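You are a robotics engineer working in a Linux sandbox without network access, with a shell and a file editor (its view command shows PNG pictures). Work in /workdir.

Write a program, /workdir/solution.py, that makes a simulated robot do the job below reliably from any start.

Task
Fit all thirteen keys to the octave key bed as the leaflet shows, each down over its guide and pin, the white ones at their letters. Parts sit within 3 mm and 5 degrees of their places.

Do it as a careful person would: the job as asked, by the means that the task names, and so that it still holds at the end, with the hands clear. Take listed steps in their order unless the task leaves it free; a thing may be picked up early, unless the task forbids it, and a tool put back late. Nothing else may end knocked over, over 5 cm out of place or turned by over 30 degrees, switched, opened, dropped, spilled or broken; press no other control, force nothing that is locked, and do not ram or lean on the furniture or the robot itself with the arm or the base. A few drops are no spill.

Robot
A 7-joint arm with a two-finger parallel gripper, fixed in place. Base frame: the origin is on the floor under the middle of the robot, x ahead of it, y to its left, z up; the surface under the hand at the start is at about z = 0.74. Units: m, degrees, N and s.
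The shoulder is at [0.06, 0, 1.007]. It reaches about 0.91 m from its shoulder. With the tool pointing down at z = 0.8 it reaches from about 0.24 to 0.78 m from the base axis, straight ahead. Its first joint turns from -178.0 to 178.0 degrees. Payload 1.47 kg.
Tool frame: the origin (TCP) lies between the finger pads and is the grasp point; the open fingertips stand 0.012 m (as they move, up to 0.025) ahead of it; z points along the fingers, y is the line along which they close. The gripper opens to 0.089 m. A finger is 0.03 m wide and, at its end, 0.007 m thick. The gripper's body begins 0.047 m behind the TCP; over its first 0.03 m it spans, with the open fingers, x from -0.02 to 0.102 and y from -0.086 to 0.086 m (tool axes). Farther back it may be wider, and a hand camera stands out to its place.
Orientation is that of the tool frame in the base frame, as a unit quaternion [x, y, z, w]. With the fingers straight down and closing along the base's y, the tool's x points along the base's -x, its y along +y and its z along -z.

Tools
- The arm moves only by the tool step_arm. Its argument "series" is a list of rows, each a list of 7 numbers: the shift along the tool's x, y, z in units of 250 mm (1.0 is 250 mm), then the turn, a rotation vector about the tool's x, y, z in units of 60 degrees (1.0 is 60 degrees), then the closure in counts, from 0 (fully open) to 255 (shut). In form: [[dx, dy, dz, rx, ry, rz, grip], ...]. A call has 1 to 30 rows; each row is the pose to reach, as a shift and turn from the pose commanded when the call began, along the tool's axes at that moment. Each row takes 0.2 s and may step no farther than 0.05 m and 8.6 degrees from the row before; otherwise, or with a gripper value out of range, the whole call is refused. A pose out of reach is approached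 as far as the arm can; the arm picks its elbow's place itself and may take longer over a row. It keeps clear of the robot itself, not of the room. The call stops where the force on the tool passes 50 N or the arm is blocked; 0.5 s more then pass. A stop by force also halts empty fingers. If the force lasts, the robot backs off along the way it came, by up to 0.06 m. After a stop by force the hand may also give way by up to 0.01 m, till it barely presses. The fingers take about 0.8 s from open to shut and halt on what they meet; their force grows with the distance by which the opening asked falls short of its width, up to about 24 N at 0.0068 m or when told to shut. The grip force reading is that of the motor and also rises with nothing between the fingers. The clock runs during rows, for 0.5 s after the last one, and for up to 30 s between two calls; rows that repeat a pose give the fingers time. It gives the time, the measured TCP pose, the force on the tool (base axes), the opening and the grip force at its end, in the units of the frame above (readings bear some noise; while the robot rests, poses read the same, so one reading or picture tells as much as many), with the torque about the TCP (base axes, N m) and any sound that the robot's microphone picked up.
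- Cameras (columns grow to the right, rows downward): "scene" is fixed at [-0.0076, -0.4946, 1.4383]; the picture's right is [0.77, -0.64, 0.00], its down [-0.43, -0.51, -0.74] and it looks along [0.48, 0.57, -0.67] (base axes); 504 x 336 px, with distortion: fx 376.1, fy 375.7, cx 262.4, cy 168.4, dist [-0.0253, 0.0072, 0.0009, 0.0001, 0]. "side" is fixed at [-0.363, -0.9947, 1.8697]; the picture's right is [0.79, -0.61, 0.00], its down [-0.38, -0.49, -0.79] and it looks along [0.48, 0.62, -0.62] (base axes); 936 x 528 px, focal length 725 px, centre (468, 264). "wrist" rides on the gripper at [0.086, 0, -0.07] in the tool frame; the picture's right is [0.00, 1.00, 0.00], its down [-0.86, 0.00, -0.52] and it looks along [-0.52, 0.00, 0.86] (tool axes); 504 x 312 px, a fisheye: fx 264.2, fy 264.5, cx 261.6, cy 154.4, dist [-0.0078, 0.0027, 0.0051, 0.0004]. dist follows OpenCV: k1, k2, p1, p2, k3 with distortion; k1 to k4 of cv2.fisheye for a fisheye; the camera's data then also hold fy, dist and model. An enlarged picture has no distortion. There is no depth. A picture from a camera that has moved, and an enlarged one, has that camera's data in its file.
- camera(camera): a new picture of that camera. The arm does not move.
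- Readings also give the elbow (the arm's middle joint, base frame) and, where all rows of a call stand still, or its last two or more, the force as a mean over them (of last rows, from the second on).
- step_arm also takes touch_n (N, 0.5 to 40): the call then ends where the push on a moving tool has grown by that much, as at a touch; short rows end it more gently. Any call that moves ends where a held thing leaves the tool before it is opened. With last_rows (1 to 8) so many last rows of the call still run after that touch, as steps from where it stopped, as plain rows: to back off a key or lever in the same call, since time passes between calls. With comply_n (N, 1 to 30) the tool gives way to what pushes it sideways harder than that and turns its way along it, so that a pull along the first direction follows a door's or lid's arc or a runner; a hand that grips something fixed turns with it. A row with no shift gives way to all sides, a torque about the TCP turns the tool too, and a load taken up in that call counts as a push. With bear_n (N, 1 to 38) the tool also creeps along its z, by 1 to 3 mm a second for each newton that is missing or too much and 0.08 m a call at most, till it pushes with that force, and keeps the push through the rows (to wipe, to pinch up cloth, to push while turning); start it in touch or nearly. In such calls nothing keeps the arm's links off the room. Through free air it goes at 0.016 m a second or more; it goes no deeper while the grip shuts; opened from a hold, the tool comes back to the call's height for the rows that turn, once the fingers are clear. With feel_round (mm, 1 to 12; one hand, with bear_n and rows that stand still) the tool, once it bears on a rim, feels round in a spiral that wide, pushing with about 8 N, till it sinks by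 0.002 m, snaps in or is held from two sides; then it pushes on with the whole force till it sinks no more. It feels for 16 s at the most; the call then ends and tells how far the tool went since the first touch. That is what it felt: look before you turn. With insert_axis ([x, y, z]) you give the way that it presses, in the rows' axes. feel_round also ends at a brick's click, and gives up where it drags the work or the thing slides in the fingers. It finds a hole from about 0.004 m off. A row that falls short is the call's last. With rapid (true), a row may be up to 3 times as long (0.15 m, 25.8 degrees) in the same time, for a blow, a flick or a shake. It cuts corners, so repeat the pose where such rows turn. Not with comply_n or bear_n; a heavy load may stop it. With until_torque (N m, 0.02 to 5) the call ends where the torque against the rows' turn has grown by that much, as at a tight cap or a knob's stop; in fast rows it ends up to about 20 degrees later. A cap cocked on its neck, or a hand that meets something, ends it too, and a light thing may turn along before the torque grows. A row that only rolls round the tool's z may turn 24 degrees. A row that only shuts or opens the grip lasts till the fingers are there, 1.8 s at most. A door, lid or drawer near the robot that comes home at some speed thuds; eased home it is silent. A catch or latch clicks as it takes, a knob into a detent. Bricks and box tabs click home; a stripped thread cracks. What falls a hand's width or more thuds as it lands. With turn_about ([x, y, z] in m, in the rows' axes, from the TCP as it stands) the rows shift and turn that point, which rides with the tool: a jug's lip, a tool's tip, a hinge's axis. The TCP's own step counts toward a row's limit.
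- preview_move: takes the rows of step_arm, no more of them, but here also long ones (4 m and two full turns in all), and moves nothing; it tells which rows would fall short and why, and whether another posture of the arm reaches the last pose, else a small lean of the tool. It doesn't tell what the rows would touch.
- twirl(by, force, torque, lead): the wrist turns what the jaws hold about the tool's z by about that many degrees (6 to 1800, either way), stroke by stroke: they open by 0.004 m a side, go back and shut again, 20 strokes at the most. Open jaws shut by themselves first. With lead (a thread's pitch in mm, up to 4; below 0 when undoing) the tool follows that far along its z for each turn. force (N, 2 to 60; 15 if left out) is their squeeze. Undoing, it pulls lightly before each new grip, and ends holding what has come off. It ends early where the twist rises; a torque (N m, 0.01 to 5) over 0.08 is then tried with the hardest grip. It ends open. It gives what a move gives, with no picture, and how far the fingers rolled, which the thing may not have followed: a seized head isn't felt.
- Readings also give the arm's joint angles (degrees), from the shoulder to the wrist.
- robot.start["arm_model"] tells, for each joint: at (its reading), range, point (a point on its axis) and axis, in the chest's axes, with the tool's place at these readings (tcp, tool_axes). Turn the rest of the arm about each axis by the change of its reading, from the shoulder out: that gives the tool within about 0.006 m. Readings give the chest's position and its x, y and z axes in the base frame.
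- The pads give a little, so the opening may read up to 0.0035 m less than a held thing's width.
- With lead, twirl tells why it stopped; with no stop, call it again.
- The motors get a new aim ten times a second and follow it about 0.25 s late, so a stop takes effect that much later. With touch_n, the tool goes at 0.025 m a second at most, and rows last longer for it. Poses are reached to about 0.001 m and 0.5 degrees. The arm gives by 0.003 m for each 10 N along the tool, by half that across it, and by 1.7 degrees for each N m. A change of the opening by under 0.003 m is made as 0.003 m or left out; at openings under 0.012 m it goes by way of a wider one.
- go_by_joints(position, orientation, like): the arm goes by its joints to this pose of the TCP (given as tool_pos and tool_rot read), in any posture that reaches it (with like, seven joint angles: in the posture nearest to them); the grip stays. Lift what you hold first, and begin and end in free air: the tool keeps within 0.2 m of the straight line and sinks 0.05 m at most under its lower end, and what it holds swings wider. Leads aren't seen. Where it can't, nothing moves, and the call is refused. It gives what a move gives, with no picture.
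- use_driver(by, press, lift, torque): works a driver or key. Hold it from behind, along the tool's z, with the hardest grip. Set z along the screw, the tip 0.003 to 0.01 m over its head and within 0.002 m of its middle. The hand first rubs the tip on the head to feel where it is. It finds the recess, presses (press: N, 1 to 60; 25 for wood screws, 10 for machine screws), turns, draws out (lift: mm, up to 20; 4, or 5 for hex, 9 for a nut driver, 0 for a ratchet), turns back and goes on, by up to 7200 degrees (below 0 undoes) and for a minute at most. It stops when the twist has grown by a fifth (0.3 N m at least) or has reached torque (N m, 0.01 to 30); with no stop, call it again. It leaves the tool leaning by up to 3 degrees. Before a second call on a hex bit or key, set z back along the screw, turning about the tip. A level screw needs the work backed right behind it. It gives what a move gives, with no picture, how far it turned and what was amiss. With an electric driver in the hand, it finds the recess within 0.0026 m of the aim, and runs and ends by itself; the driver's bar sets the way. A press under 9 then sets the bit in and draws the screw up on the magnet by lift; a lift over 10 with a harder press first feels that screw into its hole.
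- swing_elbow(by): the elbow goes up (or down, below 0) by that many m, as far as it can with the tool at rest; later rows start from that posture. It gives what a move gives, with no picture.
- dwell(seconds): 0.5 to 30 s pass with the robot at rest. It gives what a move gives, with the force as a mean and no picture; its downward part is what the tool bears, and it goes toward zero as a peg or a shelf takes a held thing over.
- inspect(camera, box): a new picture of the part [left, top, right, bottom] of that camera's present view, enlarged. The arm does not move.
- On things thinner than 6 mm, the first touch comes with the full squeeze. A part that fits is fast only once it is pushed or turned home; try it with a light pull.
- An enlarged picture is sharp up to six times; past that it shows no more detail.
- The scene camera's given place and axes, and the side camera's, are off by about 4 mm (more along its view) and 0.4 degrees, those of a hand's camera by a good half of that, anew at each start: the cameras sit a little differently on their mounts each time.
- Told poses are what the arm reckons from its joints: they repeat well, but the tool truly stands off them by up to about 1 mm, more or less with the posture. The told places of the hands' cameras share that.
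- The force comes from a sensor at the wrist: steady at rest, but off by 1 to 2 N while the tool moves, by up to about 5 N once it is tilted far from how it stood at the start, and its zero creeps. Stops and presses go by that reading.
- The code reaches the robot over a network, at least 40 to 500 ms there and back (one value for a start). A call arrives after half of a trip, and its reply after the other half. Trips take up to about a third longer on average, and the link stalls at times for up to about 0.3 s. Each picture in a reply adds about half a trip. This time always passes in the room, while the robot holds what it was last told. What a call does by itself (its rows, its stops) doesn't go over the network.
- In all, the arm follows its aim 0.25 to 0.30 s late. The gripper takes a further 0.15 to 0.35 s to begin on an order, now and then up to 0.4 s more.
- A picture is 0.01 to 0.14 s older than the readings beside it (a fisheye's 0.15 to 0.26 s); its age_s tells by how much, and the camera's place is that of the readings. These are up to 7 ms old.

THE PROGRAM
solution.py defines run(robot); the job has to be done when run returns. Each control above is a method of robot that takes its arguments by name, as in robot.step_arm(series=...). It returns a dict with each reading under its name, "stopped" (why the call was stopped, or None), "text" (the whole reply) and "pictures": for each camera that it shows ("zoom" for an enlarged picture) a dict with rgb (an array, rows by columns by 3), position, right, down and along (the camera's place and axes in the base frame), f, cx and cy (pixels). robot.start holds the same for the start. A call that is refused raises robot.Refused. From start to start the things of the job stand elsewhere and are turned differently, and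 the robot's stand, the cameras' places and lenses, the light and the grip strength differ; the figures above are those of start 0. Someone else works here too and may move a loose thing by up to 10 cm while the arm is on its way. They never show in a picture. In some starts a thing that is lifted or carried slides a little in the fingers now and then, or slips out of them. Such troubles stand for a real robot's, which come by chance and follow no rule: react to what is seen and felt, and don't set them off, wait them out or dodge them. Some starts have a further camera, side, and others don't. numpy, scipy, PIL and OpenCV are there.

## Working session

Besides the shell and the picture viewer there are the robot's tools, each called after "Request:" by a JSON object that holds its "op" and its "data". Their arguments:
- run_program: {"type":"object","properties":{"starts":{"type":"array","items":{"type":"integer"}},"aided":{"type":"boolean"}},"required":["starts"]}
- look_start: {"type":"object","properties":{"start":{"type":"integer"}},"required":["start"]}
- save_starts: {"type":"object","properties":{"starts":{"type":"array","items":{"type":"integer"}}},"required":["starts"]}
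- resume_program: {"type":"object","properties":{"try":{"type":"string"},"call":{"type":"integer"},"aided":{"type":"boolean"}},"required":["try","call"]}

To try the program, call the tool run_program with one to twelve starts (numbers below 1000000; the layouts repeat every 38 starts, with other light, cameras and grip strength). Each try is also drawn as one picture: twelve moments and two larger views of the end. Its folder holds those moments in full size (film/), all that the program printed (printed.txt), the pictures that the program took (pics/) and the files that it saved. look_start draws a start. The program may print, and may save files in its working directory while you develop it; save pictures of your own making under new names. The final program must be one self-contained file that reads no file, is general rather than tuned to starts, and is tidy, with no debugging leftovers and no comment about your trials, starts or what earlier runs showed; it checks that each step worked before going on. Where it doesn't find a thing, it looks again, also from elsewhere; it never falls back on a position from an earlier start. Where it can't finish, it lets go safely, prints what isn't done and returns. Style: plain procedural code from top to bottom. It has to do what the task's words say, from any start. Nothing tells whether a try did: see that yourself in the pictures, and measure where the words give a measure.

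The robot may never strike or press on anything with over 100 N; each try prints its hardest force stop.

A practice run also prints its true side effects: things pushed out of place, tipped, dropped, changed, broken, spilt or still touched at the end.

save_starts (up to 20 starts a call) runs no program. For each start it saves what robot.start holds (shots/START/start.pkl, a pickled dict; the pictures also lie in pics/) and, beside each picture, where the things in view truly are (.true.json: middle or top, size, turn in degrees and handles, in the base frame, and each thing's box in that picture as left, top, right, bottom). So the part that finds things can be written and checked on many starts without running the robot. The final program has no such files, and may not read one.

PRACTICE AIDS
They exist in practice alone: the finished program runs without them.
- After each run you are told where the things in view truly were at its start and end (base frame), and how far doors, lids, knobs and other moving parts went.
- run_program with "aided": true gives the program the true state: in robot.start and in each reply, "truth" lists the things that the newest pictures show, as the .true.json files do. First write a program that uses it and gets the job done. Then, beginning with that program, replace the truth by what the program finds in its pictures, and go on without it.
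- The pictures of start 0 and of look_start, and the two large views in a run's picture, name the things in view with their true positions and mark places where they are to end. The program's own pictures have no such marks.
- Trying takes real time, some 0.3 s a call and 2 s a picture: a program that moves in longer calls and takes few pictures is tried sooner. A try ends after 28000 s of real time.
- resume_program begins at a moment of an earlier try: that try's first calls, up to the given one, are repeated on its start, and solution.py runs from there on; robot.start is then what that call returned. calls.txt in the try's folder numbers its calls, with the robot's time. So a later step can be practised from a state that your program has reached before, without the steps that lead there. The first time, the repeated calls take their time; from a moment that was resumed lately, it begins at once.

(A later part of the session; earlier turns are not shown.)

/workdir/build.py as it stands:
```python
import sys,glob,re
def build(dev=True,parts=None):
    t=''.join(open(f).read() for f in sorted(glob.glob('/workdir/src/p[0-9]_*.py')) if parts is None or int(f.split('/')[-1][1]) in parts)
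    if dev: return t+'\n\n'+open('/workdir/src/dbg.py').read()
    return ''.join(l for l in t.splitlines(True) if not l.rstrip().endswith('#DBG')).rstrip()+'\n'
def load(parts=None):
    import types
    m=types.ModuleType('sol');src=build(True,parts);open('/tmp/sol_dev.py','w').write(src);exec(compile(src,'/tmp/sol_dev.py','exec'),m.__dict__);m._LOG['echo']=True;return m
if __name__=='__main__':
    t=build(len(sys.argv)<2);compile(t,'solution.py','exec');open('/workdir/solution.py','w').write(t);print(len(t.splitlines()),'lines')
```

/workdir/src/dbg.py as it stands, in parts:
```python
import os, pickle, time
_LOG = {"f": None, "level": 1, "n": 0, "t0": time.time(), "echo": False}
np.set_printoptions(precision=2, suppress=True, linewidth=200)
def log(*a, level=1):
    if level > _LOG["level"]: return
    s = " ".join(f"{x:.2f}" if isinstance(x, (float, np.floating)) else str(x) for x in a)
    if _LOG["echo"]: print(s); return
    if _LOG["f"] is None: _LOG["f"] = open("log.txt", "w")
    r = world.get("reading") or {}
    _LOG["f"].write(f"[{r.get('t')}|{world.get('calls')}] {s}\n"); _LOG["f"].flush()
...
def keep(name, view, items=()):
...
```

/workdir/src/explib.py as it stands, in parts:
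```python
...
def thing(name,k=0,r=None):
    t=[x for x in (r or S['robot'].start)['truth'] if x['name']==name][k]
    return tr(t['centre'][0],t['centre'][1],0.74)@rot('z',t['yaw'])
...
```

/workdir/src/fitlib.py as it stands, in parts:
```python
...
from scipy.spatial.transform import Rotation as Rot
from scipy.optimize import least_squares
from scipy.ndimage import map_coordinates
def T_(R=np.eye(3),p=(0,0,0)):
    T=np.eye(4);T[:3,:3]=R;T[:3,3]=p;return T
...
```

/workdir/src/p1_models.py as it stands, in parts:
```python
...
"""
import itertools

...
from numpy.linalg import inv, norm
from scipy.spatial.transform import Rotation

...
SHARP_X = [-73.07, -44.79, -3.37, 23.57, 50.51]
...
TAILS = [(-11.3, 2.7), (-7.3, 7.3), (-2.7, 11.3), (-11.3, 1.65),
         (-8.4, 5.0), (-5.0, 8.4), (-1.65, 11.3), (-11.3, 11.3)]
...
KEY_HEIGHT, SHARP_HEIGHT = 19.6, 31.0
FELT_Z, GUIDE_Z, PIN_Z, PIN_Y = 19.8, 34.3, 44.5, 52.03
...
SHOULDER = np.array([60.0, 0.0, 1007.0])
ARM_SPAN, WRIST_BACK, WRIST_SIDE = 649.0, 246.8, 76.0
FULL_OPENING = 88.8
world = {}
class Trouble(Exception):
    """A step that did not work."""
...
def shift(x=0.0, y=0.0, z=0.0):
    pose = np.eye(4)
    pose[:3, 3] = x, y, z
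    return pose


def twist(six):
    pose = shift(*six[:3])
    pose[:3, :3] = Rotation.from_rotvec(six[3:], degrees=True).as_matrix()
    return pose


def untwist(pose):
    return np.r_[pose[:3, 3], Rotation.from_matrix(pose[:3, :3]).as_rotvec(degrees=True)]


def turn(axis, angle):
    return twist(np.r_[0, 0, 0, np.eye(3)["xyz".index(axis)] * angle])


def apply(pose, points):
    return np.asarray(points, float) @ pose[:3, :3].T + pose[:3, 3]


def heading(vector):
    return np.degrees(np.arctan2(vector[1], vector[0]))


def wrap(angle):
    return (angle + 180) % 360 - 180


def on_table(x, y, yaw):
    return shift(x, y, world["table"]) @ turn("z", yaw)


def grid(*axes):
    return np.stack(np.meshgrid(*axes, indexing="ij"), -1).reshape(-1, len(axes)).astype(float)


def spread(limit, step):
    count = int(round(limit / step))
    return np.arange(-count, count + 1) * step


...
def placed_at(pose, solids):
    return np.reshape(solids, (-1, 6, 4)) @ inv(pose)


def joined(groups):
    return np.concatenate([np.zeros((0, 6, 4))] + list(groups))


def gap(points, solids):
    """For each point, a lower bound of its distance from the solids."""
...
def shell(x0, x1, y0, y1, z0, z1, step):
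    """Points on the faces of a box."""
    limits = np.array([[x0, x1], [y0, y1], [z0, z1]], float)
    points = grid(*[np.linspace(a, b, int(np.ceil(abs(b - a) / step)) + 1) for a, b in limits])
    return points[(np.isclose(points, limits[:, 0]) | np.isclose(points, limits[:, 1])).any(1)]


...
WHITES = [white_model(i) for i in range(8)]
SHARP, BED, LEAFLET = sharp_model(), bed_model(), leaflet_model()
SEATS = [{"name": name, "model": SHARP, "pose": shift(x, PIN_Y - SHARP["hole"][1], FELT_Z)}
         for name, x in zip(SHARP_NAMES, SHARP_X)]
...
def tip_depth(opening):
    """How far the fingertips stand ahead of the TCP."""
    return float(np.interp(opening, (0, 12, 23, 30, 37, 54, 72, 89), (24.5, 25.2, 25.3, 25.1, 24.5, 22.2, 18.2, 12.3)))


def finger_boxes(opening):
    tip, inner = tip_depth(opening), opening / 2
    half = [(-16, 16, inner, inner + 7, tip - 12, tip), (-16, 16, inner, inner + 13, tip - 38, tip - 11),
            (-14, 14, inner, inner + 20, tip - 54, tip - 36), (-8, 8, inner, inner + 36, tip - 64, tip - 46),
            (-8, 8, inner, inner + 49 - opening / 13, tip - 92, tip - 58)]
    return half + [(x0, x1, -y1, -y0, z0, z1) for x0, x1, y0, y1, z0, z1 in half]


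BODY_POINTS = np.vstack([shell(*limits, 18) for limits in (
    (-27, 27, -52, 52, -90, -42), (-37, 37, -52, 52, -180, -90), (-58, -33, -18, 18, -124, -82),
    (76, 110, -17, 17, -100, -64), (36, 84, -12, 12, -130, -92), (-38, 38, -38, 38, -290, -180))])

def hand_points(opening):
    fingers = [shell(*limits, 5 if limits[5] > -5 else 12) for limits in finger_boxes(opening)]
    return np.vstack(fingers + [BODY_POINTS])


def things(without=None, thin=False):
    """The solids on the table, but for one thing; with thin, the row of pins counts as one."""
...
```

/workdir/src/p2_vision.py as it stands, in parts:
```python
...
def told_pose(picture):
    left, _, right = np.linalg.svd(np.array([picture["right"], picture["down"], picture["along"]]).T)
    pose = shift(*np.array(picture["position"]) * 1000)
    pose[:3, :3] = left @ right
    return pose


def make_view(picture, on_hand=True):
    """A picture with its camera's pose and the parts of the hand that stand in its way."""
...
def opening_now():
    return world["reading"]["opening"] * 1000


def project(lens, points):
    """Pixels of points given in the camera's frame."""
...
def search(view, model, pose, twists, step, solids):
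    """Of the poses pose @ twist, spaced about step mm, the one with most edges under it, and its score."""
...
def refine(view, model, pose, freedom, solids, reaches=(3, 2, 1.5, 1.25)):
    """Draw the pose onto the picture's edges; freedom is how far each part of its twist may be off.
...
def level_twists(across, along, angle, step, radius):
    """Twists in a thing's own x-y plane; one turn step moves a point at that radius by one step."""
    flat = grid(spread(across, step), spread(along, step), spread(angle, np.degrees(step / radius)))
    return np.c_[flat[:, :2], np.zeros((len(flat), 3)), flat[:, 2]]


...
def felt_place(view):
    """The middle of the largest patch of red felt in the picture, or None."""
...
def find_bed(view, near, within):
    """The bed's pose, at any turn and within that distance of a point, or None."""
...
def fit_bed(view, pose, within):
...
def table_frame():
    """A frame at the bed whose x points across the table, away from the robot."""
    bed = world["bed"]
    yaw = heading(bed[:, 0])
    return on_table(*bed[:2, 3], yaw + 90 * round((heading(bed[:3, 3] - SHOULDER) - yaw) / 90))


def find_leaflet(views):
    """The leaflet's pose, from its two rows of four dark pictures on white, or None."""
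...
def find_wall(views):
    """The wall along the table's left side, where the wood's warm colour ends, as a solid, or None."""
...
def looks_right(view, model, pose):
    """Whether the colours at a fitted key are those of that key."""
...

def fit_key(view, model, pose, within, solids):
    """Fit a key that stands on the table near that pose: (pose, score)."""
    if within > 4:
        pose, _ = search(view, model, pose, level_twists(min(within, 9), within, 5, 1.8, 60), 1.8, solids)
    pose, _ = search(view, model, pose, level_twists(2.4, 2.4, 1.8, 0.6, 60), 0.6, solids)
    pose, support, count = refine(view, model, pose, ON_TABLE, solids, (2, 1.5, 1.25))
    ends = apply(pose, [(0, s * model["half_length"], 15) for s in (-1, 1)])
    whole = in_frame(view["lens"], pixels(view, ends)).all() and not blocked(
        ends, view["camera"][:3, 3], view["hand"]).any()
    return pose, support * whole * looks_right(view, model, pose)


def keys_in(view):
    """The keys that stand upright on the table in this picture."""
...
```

```bash
cd /workdir && cat > src/p3_arm.py <<'E'
# ---------------------------------------------------------------- moving the arm

def call(control, **arguments):
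    world["calls"] = world.get("calls", 0) + 1  #DBG
    reply = getattr(world["robot"], control)(**arguments)
    world["reading"] = {**world["reading"], **reply}
    return reply


def tool_now():
    pose = shift(*np.array(world["reading"]["tool_pos"]) * 1000)
    pose[:3, :3] = Rotation.from_quat(world["reading"]["tool_rot"]).as_matrix()
    return pose


def between(start, end, share):
    return start @ twist(untwist(inv(start) @ end) * share)


def follow(path, rest=1, **options):
    """Send the tool through these poses; returns whether it went all the way."""
    path = list(path) + [path[-1]] * rest
    for first in range(0, len(path), 30):
        part, start = path[first:first + 30], world["aim"]
        rows = [untwist(inv(start) @ pose) / (250, 250, 250, 60, 60, 60) for pose in part]
        reply = call("step_arm", series=[[*map(float, row), world["closure"]] for row in rows], **options)
        miss = untwist(inv(part[-1]) @ tool_now())
        log("follow", len(part), options, "miss", miss, "q", reply["joint angles"], "F", reply["contact_force"], reply["ft_torque"], "op", reply["opening"], reply["stopped"] or "", level=1 if reply["stopped"] or norm(miss) > 2 else 2)  #DBG
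        if "heard" in reply["text"] or "sound" in reply["text"]: log("TEXT", reply["text"])  #DBG
        arrived = not reply["stopped"] and norm(miss[:3]) < 6 and norm(miss[3:]) < 3
        world["aim"] = part[-1] if arrived else tool_now()
        if world["held"] and (opening_now() < 6 or "left the" in (reply["stopped"] or "")):
            world["lost"], world["held"] = world["held"] | {"pose": tool_now() @ world["held"]["pose"]}, None
            raise Trouble("the key slipped out of the fingers")
        if not arrived:
            return False
    return True


def straight(goal, step=45.0, rest=1, **options):
    way = untwist(inv(world["aim"]) @ goal)
    count = int(max(norm(way[:3]) / step, norm(way[3:]) / 8)) + 1
    return follow([between(world["aim"], goal, (i + 1) / count) for i in range(count)], rest, **options)


def set_opening(opening):
    world["closure"] = int(np.clip(round((FULL_OPENING - opening) / 0.348), 0, 255))


def move_fingers(opening):
    set_opening(opening)
    follow([world["aim"]], 2)


def to_polar(pose):
    """Radius and azimuth about the shoulder, height, two angles of lean, and the spin about the tool's axis."""
    offset = pose[:3, 3] - SHOULDER
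    local = turn("z", -heading(offset)) @ pose @ turn("x", 180)
    lean = np.array([-local[1, 2], local[0, 2]])
    lean *= np.degrees(np.arctan2(norm(lean), local[2, 2])) / (norm(lean) + 1e-12)
    spin = heading((twist(np.r_[0, 0, 0, -lean, 0]) @ local)[:, 0])
    return np.r_[norm(offset[:2]), heading(offset), pose[2, 3], lean, spin]


def from_polar(polar):
    radius, azimuth, height, lean_x, lean_y, spin = polar
    return (shift(*SHOULDER[:2]) @ turn("z", azimuth) @ shift(radius, 0, height)
            @ twist((0, 0, 0, lean_x, lean_y, 0)) @ turn("z", spin) @ turn("x", 180))


def wrist_of(pose):
    """The wrist's centre, from the shoulder."""
    back = pose[:3, 3] - WRIST_BACK * pose[:3, 2] - SHOULDER
    across = back - (back @ pose[:3, 2]) * pose[:3, 2]
    return back - WRIST_SIDE * across / (norm(across) + 1e-9)


def in_reach(pose, spare=12.0):
    wrist = wrist_of(pose)
    return 115 < norm(wrist) < ARM_SPAN - spare and norm(wrist[:2]) > 90 and norm((pose[:3, 3] - SHOULDER)[:2]) > 150


def forearm_points(pose):
    wrist = wrist_of(pose)
    span = norm(wrist)
    along = min((span ** 2 + UPPER_ARM ** 2 - (ARM_SPAN - UPPER_ARM) ** 2) / (2 * span), UPPER_ARM)
    up = np.cross(wrist, np.cross((0, 0, 1), wrist))
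    elbow = wrist * along / span + up / norm(up) * np.sqrt(max(UPPER_ARM ** 2 - along ** 2, 0))
    return SHOULDER + np.linspace(wrist, elbow, 8)


def tall_things():
    leaflet = [] if world["leaflet"] is None else [placed_at(world["leaflet"], LEAFLET["solids"])]
    return joined(leaflet + ([] if world["wall"] is None else [world["wall"]]))


def room_for(pose, points, solids):
    """The least gap between the hand's points and the solids or the table; wall and leaflet count 12 mm nearer."""
    points, tall = apply(pose, points), tall_things()
    low = points[points[:, 2] < world["table"] + 110]
    return min(gap(low, solids).min(initial=99), points[:, 2].min() - world["table"],
               gap(points, tall).min() - 12, gap(forearm_points(pose), tall).min() - 55)


def carried_points():
    points = hand_points(FULL_OPENING - 0.348 * world["closure"] if not world["held"] else opening_now())
    if world["held"]:
        points = np.vstack([points, apply(world["held"]["pose"], world["held"]["model"]["skin"])])
    return points


def polar_path(corners):
    path = []
    for start, end in zip(corners, corners[1:]):
        change = end - start
        length = norm((change[0], np.radians(change[1]) * max(start[0], end[0]), change[2]))
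        angle = max(abs(change[1] + change[5]), abs(change[1]) / 2) + norm(change[3:5])
        count = int(max(length / 42, angle / 7.5)) + 1
        if length + angle > 0.01:
            path += [from_polar(start + change * (i + 1) / count) for i in range(count)]
    return path


def travel(goal):
    """Go to a pose in free air, round the leaflet and along the wall, without winding the wrist up."""
    start, end = to_polar(world["aim"]), to_polar(goal)
    wrist_turn = -world["reading"]["joint angles"][6]
    start[5] = wrist_turn + wrap(start[5] - wrist_turn)
    nearest = start[5] + wrap(end[5] - start[5])
    if abs(nearest) < 188 and abs(nearest - start[5]) < 45:
        end[5] = nearest
    points, solids = carried_points(), things(thin=True)
    needed = min(12.0, room_for(world["aim"], points, solids) - 1, room_for(goal, points, solids) - 1)
    routes = [[start, end]]
    for rise, pull in itertools.product((0, 40, 120), (0, 70, 160, 280)):
        corners = [start.copy(), start.copy(), end.copy(), end.copy()]
        for corner in corners:
            corner[2] = max(start[2], end[2]) + rise
        for corner in corners[1:3]:
            corner[0] = min(corner[0], max(max(start[0], end[0]) - pull, 300))
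        routes += [[start, *corners, end], [start, *corners[1:3], end]]
    for route in routes:
        path = polar_path(route) or [goal]
        if all(in_reach(pose, 4) and room_for(pose, points, solids) >= needed for pose in path[:-1]):
            break
    else:
        raise Trouble("no free way for the hand")
    log("travel", to_polar(goal), len(route), len(path))  #DBG
    if not follow(path, 2):
        raise Trouble("the arm did not get where it was sent")
    log("  miss", untwist(inv(goal) @ tool_now()), world["reading"]["joint angles"])  #DBG
    world["aim"] = between(world["aim"], tool_now(), 0.3)


def rise(height):
    """Go straight up, or as nearly so as the arm's reach allows."""
    goal = shift(z=height) @ world["aim"]
    while not in_reach(goal, 5) and to_polar(goal)[0] > 400:
        goal = from_polar(to_polar(goal) - (3, 0, 0, 0, 0, 0))
    straight(goal, 25)


# ---------------------------------------------------------------- looking

def wide_look():
    return make_view(call("camera", camera="wrist")["pictures"]["wrist"])


def close_look(points=None):
    """An enlarged picture of the hand camera: of these points, or of the middle of its view."""
    lens = world["lens"]
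    size = np.array(lens["rgb"].shape[1::-1])
    low, high = np.array([lens["cx"] - 127, 2]), np.array([lens["cx"] + 127, 250])
    if points is not None:
        spots = project(lens, apply(inv(tool_now() @ world["mount"] @ world["eye"]), points))
        low, high = np.clip(spots.min(0) - 8, (60, 0), size - 120), np.clip(spots.max(0) + 8, 120, size - (60, 0))
    corners = [int(value) for value in (*low, *np.maximum(high, low + 40))]
    return make_view(call("inspect", camera="wrist", box=corners)["pictures"]["zoom"])


def viewpoint(target, distance, spin=0.0, pitch=31.0, roll=0.0):
    """A free pose that has the target a little over the middle of the picture, as near the wish as can be."""
    points, solids = carried_points(), things(thin=True)
    azimuth = heading(target - SHOULDER)
    changes = grid((0, -30, 30, -60, 60, -90, 90), (0, -15, 15, -30, 30), (0, -15, 15, -30, 30), (0, -40, 40))
    for change in sorted(changes, key=lambda change: norm(change * (0.4, 1, 1, 0.4))):
        pose = (shift(*target) @ turn("z", azimuth + spin + change[0]) @ turn("x", 180 + roll + change[2])
                @ turn("y", pitch + change[1]))
        sight = (pose @ world["mount"] @ turn("x", 7))[:3, 2]
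        pose = shift(*(-sight * (distance + change[3]))) @ pose @ shift(*-world["mount"][:3, 3])
        if in_reach(pose, 20) and abs(to_polar(pose)[5]) < 160 and room_for(pose, points, solids) > 25:
            return pose
    return None


def look_from(target, distance, spin=0.0, pitch=31.0, roll=0.0):
    """Bring the camera to a viewpoint, if there is one that it can get to."""
    pose = viewpoint(np.array(target, float), distance, spin, pitch, roll)
    if pose is None:
        return False
    try:
        travel(pose)
    except Trouble as trouble:
        log("look_from", trouble)  #DBG
        return False
    return True


E
cat > src/p4_survey.py <<'E'
# ---------------------------------------------------------------- getting to know the table

def locate_bed():
    """Find the felt in the scene picture, or else with the hand camera, and then the bed from above."""
    hints = [felt_place(make_view(world["robot"].start["pictures"]["scene"], False))]
    for azimuth in (None, 20, -15, 55):
        if azimuth is not None and look_from(apply(turn("z", azimuth), (430, 0, world["table"])), 480):
            hints = [felt_place(wide_look())]
        if hints[0] is None or not look_from(hints[0], 400):
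            continue
        view = close_look()
        world["bed"] = find_bed(view, hints[0], 40)
        keep("bed", view, [(BED, world["bed"], joined([]))] if world["bed"] is not None else [])  #DBG
        if world["bed"] is not None:
            return
    raise Trouble("the key bed was not found")


def locate_leaflet_and_wall():
    frame, views = table_frame(), []
    facing = heading(frame[:, 0])
    for side in (-1, 0.6):
        place = apply(frame, (70, 150 * side, 0))
        if look_from(place, 480, wrap(facing - heading(place - SHOULDER)), 38):
            views.append(wide_look())
    world["leaflet"], world["wall"] = find_leaflet(views), find_wall(views)
    for view in views: keep("leaflet", view, [(LEAFLET, world["leaflet"], joined([]))] if world["leaflet"] is not None else [])  #DBG
    log("leaflet", world["leaflet"] is not None and untwist(world["leaflet"] @ shift(0, 96.5)), "wall", world["wall"] is not None and world["wall"][0, 2])  #DBG


def calibrate():
    """Find how the hand camera truly sits, and the table's height, from pictures of the bed."""
    sightings = []
    for spin, pitch, roll in ((0, 52, 0), (-75, 5, 0), (-30, 25, 24), (0, 5, 0), (30, 25, -24), (75, 5, 0), (100, 35, 0)):
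        if not look_from(world["bed"][:3, 3] + (0, 0, 25), 290, spin, pitch, roll):
            continue
        view = close_look(apply(world["bed"], BED["corners"]))
        pose, support = fit_bed(view, world["bed"], 12)
        pose, support, count = refine(view, BED, pose, (5, 5, 5, 2, 2, 2), joined([]), (2, 1.5, 1.25, 1.25))
        log("calibration view", support, count, untwist(inv(world["bed"]) @ pose))  #DBG
        keep("calib", view, [(BED, pose, joined([]))])  #DBG
        if support > 0.7 and count > 150:
            sightings.append((view["told"], apply(inv(view["camera"]) @ pose, BED["corners"])))
    if len(sightings) < 4:
        raise Trouble("the key bed was not seen well enough")

    def bed_at(values):
        return world["bed"] @ twist(values[6:])

    def misses(values):
        corners = apply(bed_at(values), BED["corners"])
        seen = [apply(told @ twist(values[:6]), points) - corners for told, points in sightings]
        return np.r_[np.ravel(seen) / 0.5, values[:6] / (4, 4, 4, 0.4, 0.4, 0.4)]

    values = least_squares(misses, np.zeros(12), loss="soft_l1").x
    log("eye", values[:6], "bed", untwist(bed_at(values)), "rms", 0.5 * np.sqrt(np.mean(misses(values)[:-6].reshape(-1, 24) ** 2, 1)))  #DBG
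    world["eye"], world["bed"], world["doubt"] = twist(values[:6]), bed_at(values), 0.5
    world["table"] = world["bed"][2, 3]


def note_keys(view):
    """Add the keys of this picture to the loose keys that are known."""
    fitted = [seat["model"] for seat in world["fitted"]] + ([world["held"]["model"]] if world["held"] else [])
    found = [key for key in keys_in(view) if key["model"] is SHARP or not any(key["model"] is m for m in fitted)]
    keep("keys", view, [(key["model"], key["pose"], joined([])) for key in found])  #DBG
    for key in found:
        rivals = [old for old in world["loose"] if norm((old["pose"] - key["pose"])[:3, 3]) < 20
                  or (old["model"] is key["model"] and key["model"] is not SHARP)]
        for old in rivals:
            if old["model"] is key["model"] and old["round"] == world["round"] and old["score"] > key["score"]:
                if norm((old["pose"] - key["pose"])[:3, 3]) < 20:
                    break
            elif old["model"] is not key["model"] and old["round"] == world["round"] and old["score"] > key["score"]:
                break
        else:
            world["loose"] = [old for old in world["loose"] if not any(old is rival for rival in rivals)]
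            world["loose"].append(key | {"round": world["round"]})
    world["ground"] += [key["pose"][:2, 3] for key in found]
    log("keys", [(k["model"]["name"], round(k["score"], 2), *np.round(k["pose"][:2, 3]).astype(int).tolist(), round(heading(k["pose"][:, 0]))) for k in found])  #DBG


def keys_missing():
    """How many of the keys that are not yet fitted or held have not been seen."""
    known = [thing["model"] for thing in world["loose"] + world["fitted"] + [world["held"]] if thing]
    return (sum(not any(model is white for model in known) for white in WHITES)
            + max(0, len(SHARP_X) - sum(model is SHARP for model in known)))


def survey(first_places=(), at_least=1):
    """Look over the table, place by place, until all keys are accounted for."""
    world["round"] += 1
    set_opening(FULL_OPENING)
    frame = table_frame()
    places = [(-130, -230), (140, -240), (140, 240), (-130, 230), (-190, 0), (270, 300), (270, -300),
              (0, -330), (0, 330), (110, 0), (-270, -180), (-270, 180)]
    places = list(first_places) + list(apply(frame, np.c_[places, np.zeros(len(places))]))
    for count, place in enumerate(places):
        if count >= at_least and not keys_missing():
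            return
        if look_from(place, 400, wrap(heading(frame[:, 0]) - heading(place - SHOULDER))):
            note_keys(close_look())


E
cat > src/p5_pick.py <<'E'
# ---------------------------------------------------------------- picking a key up

def grip_pose(model, along, flip=0, pitch=0, roll=0):
    """The tool's pose in the key's frame, and the key's width between the fingers."""
    left, right = (-5.75, 5.75) if model is SHARP else (-11.3, 11.3) if along < -15 else TAILS[model["white"]]
    height = 13.0 if model is SHARP and not roll else 11.6
    pose = (shift((left + right) / 2, along, height) @ turn("z", 90 + flip) @ turn("x", 180)
            @ turn("y", pitch) @ turn("x", roll) @ shift(z=-tip_depth(right - left)))
    return pose, right - left


def usual_grip(model):
    return grip_pose(model, -5 if model is SHARP else -48)[0]


def grips(model):
    """The ways to take a key, the best first: (cost, along, flip, pitch, roll)."""
    places = {-5: 0, -15: 1, 5: 1, -32: 12, 22: 12} if model is SHARP else {
        -48: 0, -54: 1, -60: 2, -36: 12, -8: 12, 15: 13, 38: 16, 58: 20}
    return sorted((cost + 10 * (flip > 0) + (pitch != 0) * 8 + abs(pitch) / 3 + (roll != 0) * 10 + abs(roll) * 1.2,
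                   along, flip, pitch, roll)
                  for (along, cost), flip, pitch, roll
                  in itertools.product(places.items(), (0, 180), spread(40, 10), spread(28, 7)))


def spin_is_fine(pose):
    """A stretched arm cannot make up with its elbow for the wrist's dead angle."""
    return abs(to_polar(pose)[5]) < 166 or norm(wrist_of(pose)) < 590


def plan_grip(key):
    """The best grip that is in reach and has room: (cost, tool pose in the key's frame, width, opening), or None."""
    solids, model, best = things(key, thin=True), key["model"], None
    for cost, along, flip, pitch, roll in grips(model):
        if best and cost >= best[0]:
            break
        grip, width = grip_pose(model, along, flip, pitch, roll)
        pose = key["pose"] @ grip
        if not (in_reach(pose) and in_reach(shift(z=60) @ pose, 6) and spin_is_fine(pose)):
            continue
        for slack, penalty in ((5.0, 0), (3.5, 1), (2.2, 6)):
            opening = width / np.cos(np.radians(roll)) + 2 * slack + abs(roll) / 7
            points = hand_points(opening)
            if (not best or cost + penalty < best[0]) and all(
                    room_for(shift(z=height) @ pose, points, solids) > slack / 2.5 for height in (0, 12, 30, 60)):
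                best = cost + penalty, grip, width, opening
    return best


def pose_over(pose, height, points):
    """A free pose that far over a grip pose, drawn in as much as reach and room demand."""
    solids = things(thin=True)
    for pull in range(0, 130, 6):
        over = from_polar(to_polar(pose) + (-pull, 0, height, 0, 0, 0))
        if in_reach(over, 8) and room_for(over, points, solids) > 3:
            return over
    raise Trouble("no room over the key")


def forget(key):
    world["loose"] = [other for other in world["loose"] if other is not key]


def confirm(key):
    """Look at the key from where the hand is; returns whether it still lies, and points, as was thought."""
    model, solids = key["model"], things(key)
    view = close_look(apply(key["pose"], model["corners"] * (2.5, 1.15, 1)))
    ways = (0, 180) if model is SHARP and not key.get("sure") else (0,)
    fits = [fit_key(view, model, key["pose"] @ turn("z", way), 8, solids, False) for way in ways]
    pose, score = max(fits, key=lambda fit: fit[1])
    if score - fits[0][1] < 0.04:
        pose, score = fits[0]
    change = untwist(inv(key["pose"]) @ pose)
    log("confirm", model["name"], [round(fit[1], 2) for fit in fits], change)  #DBG
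    keep("confirm", view, [(model, pose, solids)])  #DBG
    if score < 0.6:
        forget(key)
        world["lost"] = key
        raise Trouble("the key is not where it was")
    key["pose"] = pose
    return abs(change[5]) < 20


def take(key):
    """Grip a loose key and lift it."""
    for _ in range(3):
        plan = plan_grip(key)
        if not plan:
            raise Trouble("no way to grip the key")
        _, grip, width, opening = plan
        log("grip", key["model"]["name"], plan[0], untwist(grip), opening)  #DBG
        set_opening(opening)
        travel(pose_over(key["pose"] @ grip, 85, hand_points(opening)))
        if confirm(key):
            break
        key["sure"] = True
    else:
        raise Trouble("the key does not lie still")
    _, grip, width, opening = plan_grip(key) or plan
    pose = key["pose"] @ grip
    set_opening(opening)
    travel(shift(z=42) @ pose)
    if not straight(pose, 14, touch_n=3):
        log("touch on the way down", untwist(inv(pose) @ tool_now()))  #DBG
        rise(70)
        forget(key)
        world["lost"] = key
        raise Trouble("the fingers met something on the way to the key")
    move_fingers(0)
    log("gripped", opening_now(), width, world["reading"]["gripper_force"], untwist(inv(pose) @ tool_now()))  #DBG
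    forget(key)
    if abs(opening_now() - width + 0.3) > 1.6:
        move_fingers(opening)
        rise(70)
        world["lost"] = key
        raise Trouble("the fingers did not close on the key")
    world["held"] = {"model": key["model"], "pose": between_pads(key["model"], inv(tool_now()) @ key["pose"], grip)}
    rise(world["table"] + 72 - key["pose"][2, 3])


def between_pads(model, pose, grip):
    """A key's pose in the hand after the pads have centred it and squared it to their faces."""
    middle = apply(inv(grip), (grip[0, 3] + grip[0, 2] * 25, grip[1, 3] + grip[1, 2] * 25, KEY_HEIGHT / 2))
    across = np.sign(pose[1, 0]) * np.array([0, 1, 0])
    square = shift(*middle) @ twist(np.r_[0, 0, 0, np.degrees(np.cross(pose[:3, 0], across))]) @ shift(*-middle)
    squared = square @ pose
    centre = apply(squared, (grip[0, 3] + grip[0, 2] * tip_depth(20), 0, 0))
    return shift(y=-centre[1]) @ squared


def look_in_hand(view, solids, wide):
    """Fit the held key in this picture and note its pose in the hand; returns the fit's score."""
    held = world["held"]
    model, start = held["model"], view["tool"] @ held["pose"]
    starts = [start]
    if wide:
        pivot = apply(inv(held["pose"]), (0, 0, 20))
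        starts = [start @ shift(*pivot) @ turn("x", angle) @ shift(*-pivot) for angle in (0, -4, 4, -8, 8)]
    fits = []
    for pose in starts:
        if wide:
            twists = grid(spread(0.6, 0.6), spread(9, 1), spread(4, 1), spread(2, 1), (0,), (0,))
            pose, _ = search(view, model, pose, twists, 0.9, solids)
        fits.append(refine(view, model, pose, (0.5, 3, 2, 3, 0.4, 0.5), solids, (5, 4, 3, 2, 1.5, 1.25)))
        if fits[-1][1] > 0.85:
            break
    pose, support, count = max(fits, key=lambda fit: fit[1])
    log("in hand", [round(fit[1], 2) for fit in fits], count, "change", untwist(inv(start) @ pose), "off usual", untwist(usual_grip(model) @ inv(view["tool"]) @ pose))  #DBG
    if support > 0.55:
        held["pose"] = inv(view["tool"]) @ pose
        view["held"] = placed_at(pose, model["solids"])
    return support


def look_at_hand():
    return close_look(apply(tool_now(), grid((-22, 90), (-42, 42), (22,))))


def grip_suits_bed():
    """Whether the key sits in the fingers so that it can go into its seat."""
    model = world["held"]["model"]
    tips = world["held"]["pose"]
    tips = inv(tips) @ shift(z=tip_depth(opening_now()))
    tilt = np.degrees(np.arccos(np.clip(-tips[2, 2], -1, 1)))
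    along = (-24, 14) if model is SHARP else (-64, -44)
    heights = (7, 17) if model is SHARP else (9, 16)
    return (tips[1, 0] > 0 and tilt < 7 and along[0] < tips[1, 3] < along[1] and heights[0] < tips[2, 3] < heights[1])


def free_spot():
    """A place among the keys' old ones where the held key can be laid and then taken in the usual way."""
    held = world["held"]
    model, solids = held["model"], things(thin=True)
    ground = Delaunay(np.array(world["ground"] + list(apply(world["bed"], BED["corners"])[:, :2])))
    centre, here = world["bed"][:2, 3], tool_now()[:2, 3]
    places = grid(spread(360, 20), spread(360, 20)) + centre
    places = places[ground.find_simplex(places) >= 0]
    places = places[gap(np.c_[places, np.full(len(places), world["table"] + 10)], solids) > 30]
    places = sorted(places, key=lambda place: norm(place - centre) + 0.3 * norm(place - here))
    now, usual = hand_points(opening_now() + 10), hand_points(34)
    for margin in (25, 12, 5):
        for place, angle in itertools.product(places, (0, 45, -45, 90, -90, 135, -135)):
            pose = on_table(*place, heading(place - SHOULDER[:2]) + angle - 90)
            skin = apply(pose, model["skin"])
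            if gap(skin, joined([solids, tall_things()])).min() < margin or (ground.find_simplex(skin[:, :2]) < 0).any():
                continue
            tools = ((pose @ inv(held["pose"]), now), (pose @ usual_grip(model), usual))
            if all(in_reach(tool, 50) and to_polar(tool)[0] > 280 and abs(to_polar(tool)[5]) < 145
                   and room_for(shift(z=6) @ tool, points, solids) > 4
                   and room_for(shift(z=80) @ tool, points, solids) > 12 for tool, points in tools):
                return pose
    raise Trouble("no free place to lay the key down")


def lay_down():
    """Lay the held key upright on a free place of the table and let go of it."""
    spot = free_spot()
    log("lay down at", untwist(spot))  #DBG
    travel(shift(z=70) @ spot @ inv(world["held"]["pose"]))
    view = look_at_hand()
    look_in_hand(view, joined([]), True)
    keep("laying", view, [(world["held"]["model"], view["tool"] @ world["held"]["pose"], joined([]))])  #DBG
    held = world["held"]
    straight(shift(z=35) @ spot @ inv(held["pose"]), rest=0)
    straight(shift(z=-2.5) @ spot @ inv(held["pose"]), 10, touch_n=2.5)
    pose = tool_now() @ held["pose"]
    log("laid", untwist(inv(spot) @ pose))  #DBG
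    if pose[2, 3] > world["table"] + 8:
        rise(60)
        raise Trouble("something lies where the key was to be laid")
    world["held"] = None
    move_fingers(opening_now() + 10)
    world["loose"].append({"model": held["model"], "pose": on_table(*pose[:2, 3], heading(pose[:, 0])),
                           "score": 1.0, "round": world["round"], "sure": True})
    rise(70)


E
cat > src/p6_place.py <<'E'
# ---------------------------------------------------------------- fitting a key to the bed

def seat_error(bed, seat):
    """Where the held key's pin hole and guide pocket stand from their places, in the seat's frame."""
    model = seat["model"]
    pose = inv(bed @ seat["pose"]) @ tool_now() @ world["held"]["pose"]
    points = np.array([model["hole"], model["pocket"]])
    return apply(pose, points) - points


def over_seat(bed, seat, height, head=0.0, tail=(0.0, 0.0)):
    """The tool's pose for the key's underside at that height over the table, its head and tail set aside."""
    model = seat["model"]
    angle = np.degrees((head - tail[0]) / (model["hole"][1] - model["pocket"][1]))
    aside = shift(*tail, height - FELT_Z) @ shift(*model["hole"]) @ turn("z", angle) @ shift(*-model["hole"])
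    return bed @ seat["pose"] @ aside @ inv(world["held"]["pose"])


def look_at_seat(wide):
    """One picture for both the key in the hand and the bed under it; returns the bed's pose as seen from here."""
    view = look_at_hand()
    support = look_in_hand(view, joined([]) if wide else things(), wide)
    solids = joined([view["held"], things(BED)])
    bed, _ = search(view, BED, world["bed"], level_twists(2, 2, 0, 0.4, 110), 0.4, solids)
    bed, bed_support, count = refine(view, BED, bed, (1.5, 1.5, 0.3, 0.05, 0.05, 0.15), solids, (3, 2, 1.5, 1.25))
    log("bed from here", bed_support, count, untwist(inv(world["bed"]) @ bed))  #DBG
    keep("seat", view, [(world["held"]["model"], view["tool"] @ world["held"]["pose"], things()), (BED, bed, solids)])  #DBG
    return bed, support, bed_support


def release_height(bed, seat):
    """How low the key's underside can go before the opened fingers would meet its neighbours."""
    points, solids = hand_points(opening_now() + 4), things()
    points = points[points[:, 2] > 14]
    for height in np.arange(FELT_Z, GUIDE_Z, 0.5):
        if gap(apply(over_seat(bed, seat, height), points), solids).min() > 1.0:
            return height
    return GUIDE_Z


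def settle(bed, seat, height, head, tail, tolerance):
    """Hold the key at that height and nudge it until hole and pocket stand as wanted."""
    for _ in range(5):
        error = seat_error(bed, seat)
        log("  at", height, "hole", error[0] - (*tail, height - FELT_Z), "pocket", error[1] - (head, 0, height - FELT_Z), "F", world["reading"]["contact_force"], tool_now()[:3, :3].T @ world["reading"]["ft_torque"])  #DBG
        if max(norm(error[0, :2] - tail), abs(error[1, 0] - head)) < tolerance:
            return
        world["aim"] = between(world["aim"], tool_now(), 0.5)
        straight(over_seat(bed, seat, height, head, tail))


def lower_key(bed, seat, tail):
    """Lower the key over its pin, past its neighbour and over its guide; returns whether it went in."""
    beside = seat["model"]["white"] not in (None, 0)
    lowest = release_height(bed, seat)
    stages = [(PIN_Z + 2.5, 0.5 * beside, 0.6), (PIN_Z - 3.2, 0.7 * beside, 0.7), (GUIDE_Z + 2, 0.0, 0.6),
              (max(lowest, FELT_Z + 0.5), 0.0, 9)]
    for height, head, tolerance in stages:
        if not straight(over_seat(bed, seat, height, head, tail), 4, touch_n=3):
            log("touched at", seat_error(bed, seat)[:, 2] + FELT_Z, seat_error(bed, seat)[:, :2].ravel())  #DBG
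            return seat_error(bed, seat)[:, 2].max() + FELT_Z < min(lowest + 2.5, GUIDE_Z - 3)
        settle(bed, seat, height, head, tail, tolerance)
    return True


def seat_key(seat):
    """Put the held key into its seat and let go of it."""
    hover = FELT_Z + SHARP_HEIGHT + 8
    travel(over_seat(world["bed"], seat, hover + 12))
    for tail in ((0, 0), (0, 0), (0, 1), (0, -1), (1, 0), (-1, 0)):
        straight(over_seat(world["bed"], seat, hover), 20, 2)
        bed, key_seen, bed_seen = look_at_seat(True)
        if key_seen < 0.55 or not grip_suits_bed():
            raise Trouble("the key sits badly in the fingers")
        if bed_seen < 0.5:
            raise Trouble("the bed is not where it was")
        straight(over_seat(bed, seat, hover - 4))
        settle(bed, seat, hover - 4, 0, tail, 0.8)
        if lower_key(bed, seat, np.array(tail, float)):
            look_in_hand(look_at_hand(), things(), False)
            error = seat_error(bed, seat)
            log("before letting go", error.ravel())  #DBG
            if error[:, 2].max() + FELT_Z < GUIDE_Z - 2:
                break
        rise(hover - FELT_Z - seat_error(bed, seat)[:, 2].min())
    else:
        raise Trouble("the key does not go into its seat")
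    world["held"] = None
    move_fingers(opening_now() + 4.5)
    rise(55)
    world["fitted"].append(seat)


def check_seat(seat):
    """Whether the key is seen down in its seat."""
    model, pose = seat["model"], world["bed"] @ seat["pose"]
    view = close_look(apply(pose, model["corners"] * (2.5, 1.15, 1)))
    fitted, support, count = refine(view, model, pose, (1, 1, 3, 2, 1, 0.7), things(seat), (5, 4, 3, 2, 1.5, 1.25))
    log("seated", seat["name"], support, count, untwist(inv(pose) @ fitted))  #DBG
    keep("seated", view, [(model, fitted, things(seat))])  #DBG


E
cat > src/p7_run.py <<'E'
# ---------------------------------------------------------------- the job

def next_key(model):
    """The loose key of this kind that is easiest to take."""
    for _ in range(2):
        keys = [key for key in world["loose"] if key["model"] is model]
        if keys:
            return min(keys, key=lambda key: (plan_grip(key) or (999,))[0] - 10 * key["score"])
        survey()
    raise Trouble("the key was not found")


def fit(seat):
    for _ in range(6):
        try:
            if world["lost"]:
                place, world["lost"] = world["lost"]["pose"][:3, 3].copy(), None
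                place[2] = world["table"]
                survey([place])
            if not world["held"]:
                take(next_key(seat["model"]))
            if not grip_suits_bed():
                lay_down()
                continue
            seat_key(seat)
            check_seat(seat)
            return True
        except Trouble as trouble:
            log("TROUBLE", seat["name"], trouble)  #DBG
            if world["held"]:
                lay_down()
    return False


def run(robot):
    start = robot.start
    world.update(robot=robot, reading=start, lens=start["pictures"]["wrist"], closure=0, eye=np.eye(4), doubt=5.0,
                 table=740.0, bed=None, leaflet=None, wall=None, loose=[], fitted=[], held=None, lost=None,
                 ground=[], round=0)
    world["aim"] = tool_now()
    world["mount"] = inv(tool_now()) @ told_pose(world["lens"])
    rise(max(0.0, 1120 - tool_now()[2, 3]))
    locate_bed()
    locate_leaflet_and_wall()
    calibrate()
    survey(at_least=4)
    for seat in SEATS:
        log("=====", seat["name"])  #DBG
        if not fit(seat):
            print("not fitted:", seat["name"])
            break
    rise(60)
E
python3 - <<'E'
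p='/workdir/src/p1_models.py';t=open(p).read()
t=t.replace("from scipy.spatial.transform import Rotation","from scipy.optimize import least_squares\nfrom scipy.spatial import Delaunay\nfrom scipy.spatial.transform import Rotation")
t=t.replace("ARM_SPAN, WRIST_BACK, WRIST_SIDE = 649.0, 246.8, 76.0","ARM_SPAN, UPPER_ARM, WRIST_BACK, WRIST_SIDE = 649.0, 298.0, 246.8, 76.0")
t=t.replace('''def hand_points(opening):
    fingers = [shell(*limits, 5 if limits[5] > -5 else 12) for limits in finger_boxes(opening)]
    return np.vstack(fingers + [BODY_POINTS])
''','''@functools.lru_cache(maxsize=None)
def hand_points_at(opening):
    fingers = [shell(*limits, 5 if limits[5] > -5 else 12) for limits in finger_boxes(opening)]
    return np.vstack(fingers + [BODY_POINTS])


def hand_points(opening):
    return hand_points_at(round(2 * opening) / 2)
''').replace("import itertools","import functools\nimport itertools")
open(p,'w').write(t)
p='/workdir/src/p2_vision.py';t=open(p).read()
t=t.replace("def fit_key(view, model, pose, within, solids):","def fit_key(view, model, pose, within, solids, both_ends=True):")
t=t.replace("return pose, support * whole * looks_right(view, model, pose)","return pose, support * (whole or not both_ends) * looks_right(view, model, pose)")
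open(p,'w').write(t)
E
sed -i 's/"level": 1/"level": 2/' src/dbg.py; python3 build.py
```

```text
1401 lines
```

Request:
{"op": "run_program", "data": {"starts": [5]}}

```text
start 5: the program ran to its end; ended at 394 s after 262 calls; force stops 0; side effects: none; picture: runs/009_start5/film.png
truly, at the start (base frame, m): octave key bed middle [0.498, 0.022, 0.762], turned -88.0 degrees; low c note key middle [0.308, -0.1, 0.75], turned 180.0 degrees; d note key middle [0.322, 0.071, 0.75], turned -173.0 degrees; e note key middle [0.557, -0.132, 0.75], turned -100.0 degrees; f note key middle [0.371, -0.246, 0.75], turned -95.0 degrees; g note key middle [0.491, 0.213, 0.75], turned -91.0 degrees; a note key middle [0.565, -0.236, 0.75], turned -83.0 degrees; b note key middle [0.428, 0.342, 0.75], turned -92.0 degrees; high c note key middle [0.637, 0.305, 0.75], turned -86.0 degrees; sharp key middle [0.549, 0.26, 0.755], turned -95.0 degrees; sharp key middle [0.345, 0.277, 0.755], turned 127.0 degrees; sharp key middle [0.578, -0.189, 0.755], turned -95.0 degrees; sharp key middle [0.64, -0.306, 0.755], turned -116.0 degrees; sharp key middle [0.359, -0.201, 0.755], turned -90.0 degrees; key module leaflet middle [0.812, 0.014, 0.873], turned -81.0 degrees
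truly, at the end (base frame, m): octave key bed middle [0.498, 0.022, 0.762], turned -88.0 degrees; low c note key middle [0.308, -0.1, 0.75], turned 180.0 degrees; d note key middle [0.322, 0.071, 0.75], turned -173.0 degrees; e note key middle [0.557, -0.132, 0.75], turned -100.0 degrees; f note key middle [0.371, -0.246, 0.75], turned -95.0 degrees; g note key middle [0.491, 0.213, 0.75], turned -91.0 degrees; a note key middle [0.565, -0.236, 0.75], turned -83.0 degrees; b note key middle [0.428, 0.342, 0.75], turned -92.0 degrees; high c note key middle [0.637, 0.305, 0.75], turned -86.0 degrees; sharp key middle [0.549, 0.26, 0.755], turned -95.0 degrees; sharp key middle [0.345, 0.277, 0.755], turned 127.0 degrees; sharp key middle [0.578, -0.189, 0.755], turned -95.0 degrees; sharp key middle [0.4, 0.263, 0.755], turned -52.0 degrees; sharp key middle [0.4, -0.139, 0.755], turned -112.0 degrees
truly, parts that move: notebook cover turns from 0 (shut) to 178 (open) degrees: -0 at the start, -0 to -0 on the way, -0 at the end
not fitted: C sharp
```

```bash
cd /workdir && wc solution.py src/p*; grep -v follow runs/009_start5/log.txt | cut -c1-230 | head -90
```

```text
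  1401   8373  66389 solution.py
   291   1672  12421 src/p1_models.py
   394   2528  19907 src/p2_vision.py
   208   1153   9369 src/p3_arm.py
   103    665   5642 src/p4_survey.py
   217   1323  10202 src/p5_pick.py
   102    640   5133 src/p6_place.py
    52    150   1773 src/p7_run.py
  2768  16504 130836 total
[1.9|1] travel [ 349.18    3.81 1053.52    0.01  -31.      0.03] 2 28
[8.7|2]   miss [-0.12 -0.02  0.18  0.34 -0.   -0.35] [29.0, -54.2, -20.1, 153.6, -26.9, 49.7, 20.5]
[8.7|3] find bed [0.95, 0.34, 0.35, 0.29]
[8.7|3] kept dbg/001_bed
[8.7|3] travel [ 393.99  -19.33 1098.84   13.61  -35.48   20.98] 2 5
[11.9|4]   miss [ 0.13  0.86 -0.48  0.05 -0.19 -0.03] [25.3, -56.8, -38.4, 144.0, -33.0, 48.9, 2.8]
[11.9|5] travel [ 380.94   16.7  1098.84   -9.87  -36.7   -15.05] 2 6
[14.9|6]   miss [ 0.15 -0.63  0.04 -0.06  0.17 -0.07] [31.7, -46.7, -7.1, 147.7, -27.7, 45.9, 37.1]
[14.9|7] leaflet score 0.76
[14.9|7] wall score 0.53
[14.9|7] kept dbg/002_leaflet
[14.9|7] kept dbg/003_leaflet
[14.9|7] leaflet False wall [  0.    -1.     0.   434.44]
[14.9|7] travel [328.73  14.52 906.45 -34.58 -38.84 -41.68] 2 8
[18.8|8]   miss [-0.8  -0.44 -0.13 -0.03 -0.13 -0.03] [0.1, -44.6, 36.8, 173.6, -50.5, 25.0, 104.7]
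[18.8|9] calibration view 0.92 510 [ 0.21  2.02 -0.98 -0.1  -0.27  0.43]
[18.8|9] kept dbg/004_calib
[18.8|9] travel [441.76   0.8  957.28  -4.78  -1.47 -72.96] 2 13
[23.2|10]   miss [0.15 0.38 0.2  0.18 0.12 0.1 ] [-0.9, -5.7, 3.8, 125.4, -5.2, 58.9, 77.7]
[23.2|11] calibration view 0.96 508 [-4.04  1.58  1.37 -0.02 -0.13  0.44]
[23.2|11] kept dbg/005_calib
[23.2|11] travel [355.66  -3.82 934.41  10.4  -32.49 -28.73] 2 10
[26.9|12]   miss [-0.1  -0.51 -0.03 -0.14 -0.12  0.11] [7.2, -42.0, -17.9, 170.5, 3.3, 18.5, 20.2]
[26.9|13] calibration view 0.92 508 [-3.26  0.91  0.6  -0.2  -0.08  0.45]
[26.9|13] kept dbg/006_calib
[26.9|13] travel [453.63   2.84 957.28   0.    -5.     0.01] 2 9
[30.5|14]   miss [ 0.43 -0.04  0.02  0.    0.04 -0.25] [17.7, -6.1, -14.5, 126.5, -1.9, 54.4, 1.2]
[30.5|15] calibration view 0.91 489 [-0.87 -1.89  1.33  0.02  0.1   0.38]
[30.5|15] kept dbg/007_calib
[30.5|15] travel [355.72   9.49 934.47 -10.39 -32.49  28.76] 2 9
[34.0|16]   miss [-0.42 -0.07  0.1  -0.06  0.01  0.15] [13.2, -40.2, -2.8, 169.1, -34.7, 21.8, 1.6]
[34.0|17] calibration view 0.96 508 [ 2.56 -0.14 -0.17 -0.15 -0.05  0.44]
[34.0|17] kept dbg/008_calib
[34.0|17] travel [441.91   4.88 957.28   4.78  -1.47  72.96] 2 10
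[37.9|18]   miss [ 0.44 -0.3  -0.18 -0.06 -0.19  0.11] [39.7, -6.8, -35.7, 125.1, 0.8, 59.1, -74.0]
[37.9|19] calibration view 0.96 508 [ 3.35 -0.29  1.24 -0.1   0.17  0.41]
[37.9|19] kept dbg/009_calib
[37.9|19] travel [459.69  -7.59 938.99  32.8   12.22 110.43] 2 8
[41.2|20]   miss [ 0.17 -0.04 -0.02 -0.36 -0.08  0.22] [17.3, 18.5, -44.2, 105.7, 38.7, 87.8, -141.7]
[41.2|21] calibration view 0.99 496 [ 1.36  1.45 -0.15 -0.13 -0.03  0.48]
[41.2|21] kept dbg/010_calib
[41.2|21] eye [ 0.72 -2.19 -5.03 -0.07  0.    0.07] bed [498.47  21.71 739.73  -0.09   0.04 -87.98] rms [0.52 0.23 0.23 0.26 0.33 0.27 0.26]
[41.2|21] travel [ 316.67  -42.98 1033.45   21.92  -21.92   44.99] 2 19
[46.7|22]   miss [ 0.33  0.24  0.25  0.09  0.1  -0.22] [-25.7, -54.4, -26.6, 153.5, 1.6, 56.1, -49.0]
[46.7|23] bar True 361.98 -238.15 176 [('F', np.float64(0.97))]
[46.7|23] bar True 555.98 -138.15 172 [('E', np.float64(0.0))]
[46.7|23] bar True 313.98 -104.15 88 [('low C', np.float64(0.91)), ('high C', np.float64(0.75))]
[46.7|23] bar True 555.98 -236.15 0 [('A', np.float64(0.0))]
[46.7|23] bar True 553.98 -168.15 176 []
[46.7|23] bar True 449.98 -242.15 8 [('A', np.float64(0.35))]
[46.7|23] bar True 319.98 -32.15 76 []
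[46.7|23] bar True 299.98 -42.15 104 []
[46.7|23] bar False 565.98 -188.15 176 [('sharp', np.float64(0.0)), ('sharp', np.float64(0.0))]
[46.7|23] bar False 565.98 -374.15 168 [('sharp', np.float64(0.18)), ('sharp', np.float64(0.22))]
[46.7|23] bar False 521.98 -374.15 168 [('sharp', np.float64(0.25)), ('sharp', np.float64(0.19))]
[46.7|23] bar False 331.98 -378.15 176 [('sharp', np.float64(0.29)), ('sharp', np.float64(0.0))]
[46.7|23] bar False 479.98 -370.15 0 [('sharp', np.float64(0.24)), ('sharp', np.float64(0.23))]
[46.7|23] bar False 375.98 -376.15 12 [('sharp', np.float64(0.14)), ('sharp', np.float64(0.18))]
[46.7|23] bar False 355.98 -208.15 0 [('sharp', np.float64(0.0)), ('sharp', np.float64(0.0))]
[46.7|23] bar False 431.98 -374.15 12 [('sharp', np.float64(0.22)), ('sharp', np.float64(0.24))]
[46.7|23] bar False 601.98 -292.15 140 [('sharp', np.float64(0.0)), ('sharp', np.float64(0.0))]
[46.7|23] kept dbg/011_keys
[46.7|23] keys [('F', np.float64(0.97), 372, -247, -95), ('low C', np.float64(0.91), 309, -100, 180)]
[46.7|23] travel [ 546.52  -23.32 1033.45   13.27  -28.02   25.34] 2 8
[50.4|24]   miss [ 0.22  0.27  1.24  0.18 -0.26 -0.07] [-1.4, -5.1, -25.2, 121.6, 20.7, 37.5, -42.9]
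[50.4|25] bar True 560.28 -135.92 172 [('E', np.float64(0.98))]
[50.4|25] bar True 576.28 -235.92 12 [('A', np.float64(0.96))]
[50.4|25] bar True 814.28 -195.92 8 []
[50.4|25] bar True 736.28 -61.92 92 []
[50.4|25] bar True 856.28 -115.92 104 []
[50.4|25] bar True 744.28 -147.92 96 []
[50.4|25] bar True 788.28 -71.92 20 []
[50.4|25] bar True 492.28 -243.92 0 []
[50.4|25] bar True 776.28 -25.92 80 []
[50.4|25] bar True 770.28 -137.92 100 []
[50.4|25] bar True 754.28 -263.92 88 []
[50.4|25] bar True 478.28 -163.92 80 [('E', np.float64(0.23))]
[50.4|25] bar True 574.28 -173.92 172 []
[50.4|25] bar False 754.28 -145.92 100 [('sharp', np.float64(0.0)), ('sharp', np.float64(0.0))]
[50.4|25] bar False 816.28 -375.92 168 [('sharp', np.float64(0.18)), ('sharp', np.float64(0.18))]
[50.4|25] bar False 758.28 -19.92 88 [('sharp', np.float64(0.0)), ('sharp', np.float64(0.0))]
[50.4|25] bar False 640.28 -307.92 156 [('sharp', np.float64(0.59)), ('sharp', np.float64(0.82))]
[50.4|25] bar False 770.28 -375.92 168 [('sharp', np.float64(0.26)), ('sharp', np.float64(0.18))]
[50.4|25] bar False 710.28 -373.92 168 [('sharp', np.float64(0.19)), ('sharp', np.float64(0.2))]
[50.4|25] bar False 832.28 -127.92 100 [('sharp', np.float64(0.33)), ('sharp', np.float64(0.41))]
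[50.4|25] bar False 858.28 -379.92 8 [('sharp', np.float64(0.0)), ('sharp', np.float64(0.0))]
[50.4|25] bar False 804.28 -23.92 84 [('sharp', np.float64(0.0)), ('sharp', np.float64(0.43))]
[50.4|25] bar False 620.28 -373.92 12 [('sharp', np.float64(0.08)), ('sharp', np.float64(0.25))]
[50.4|25] bar False 666.28 -375.92 168 [('sharp', np.float64(0.19)), ('sharp', np.float64(0.23))]
[50.4|25] bar False 580.28 -197.92 0 [('sharp', np.float64(0.0)), ('sharp', np.float64(0.54))]
```

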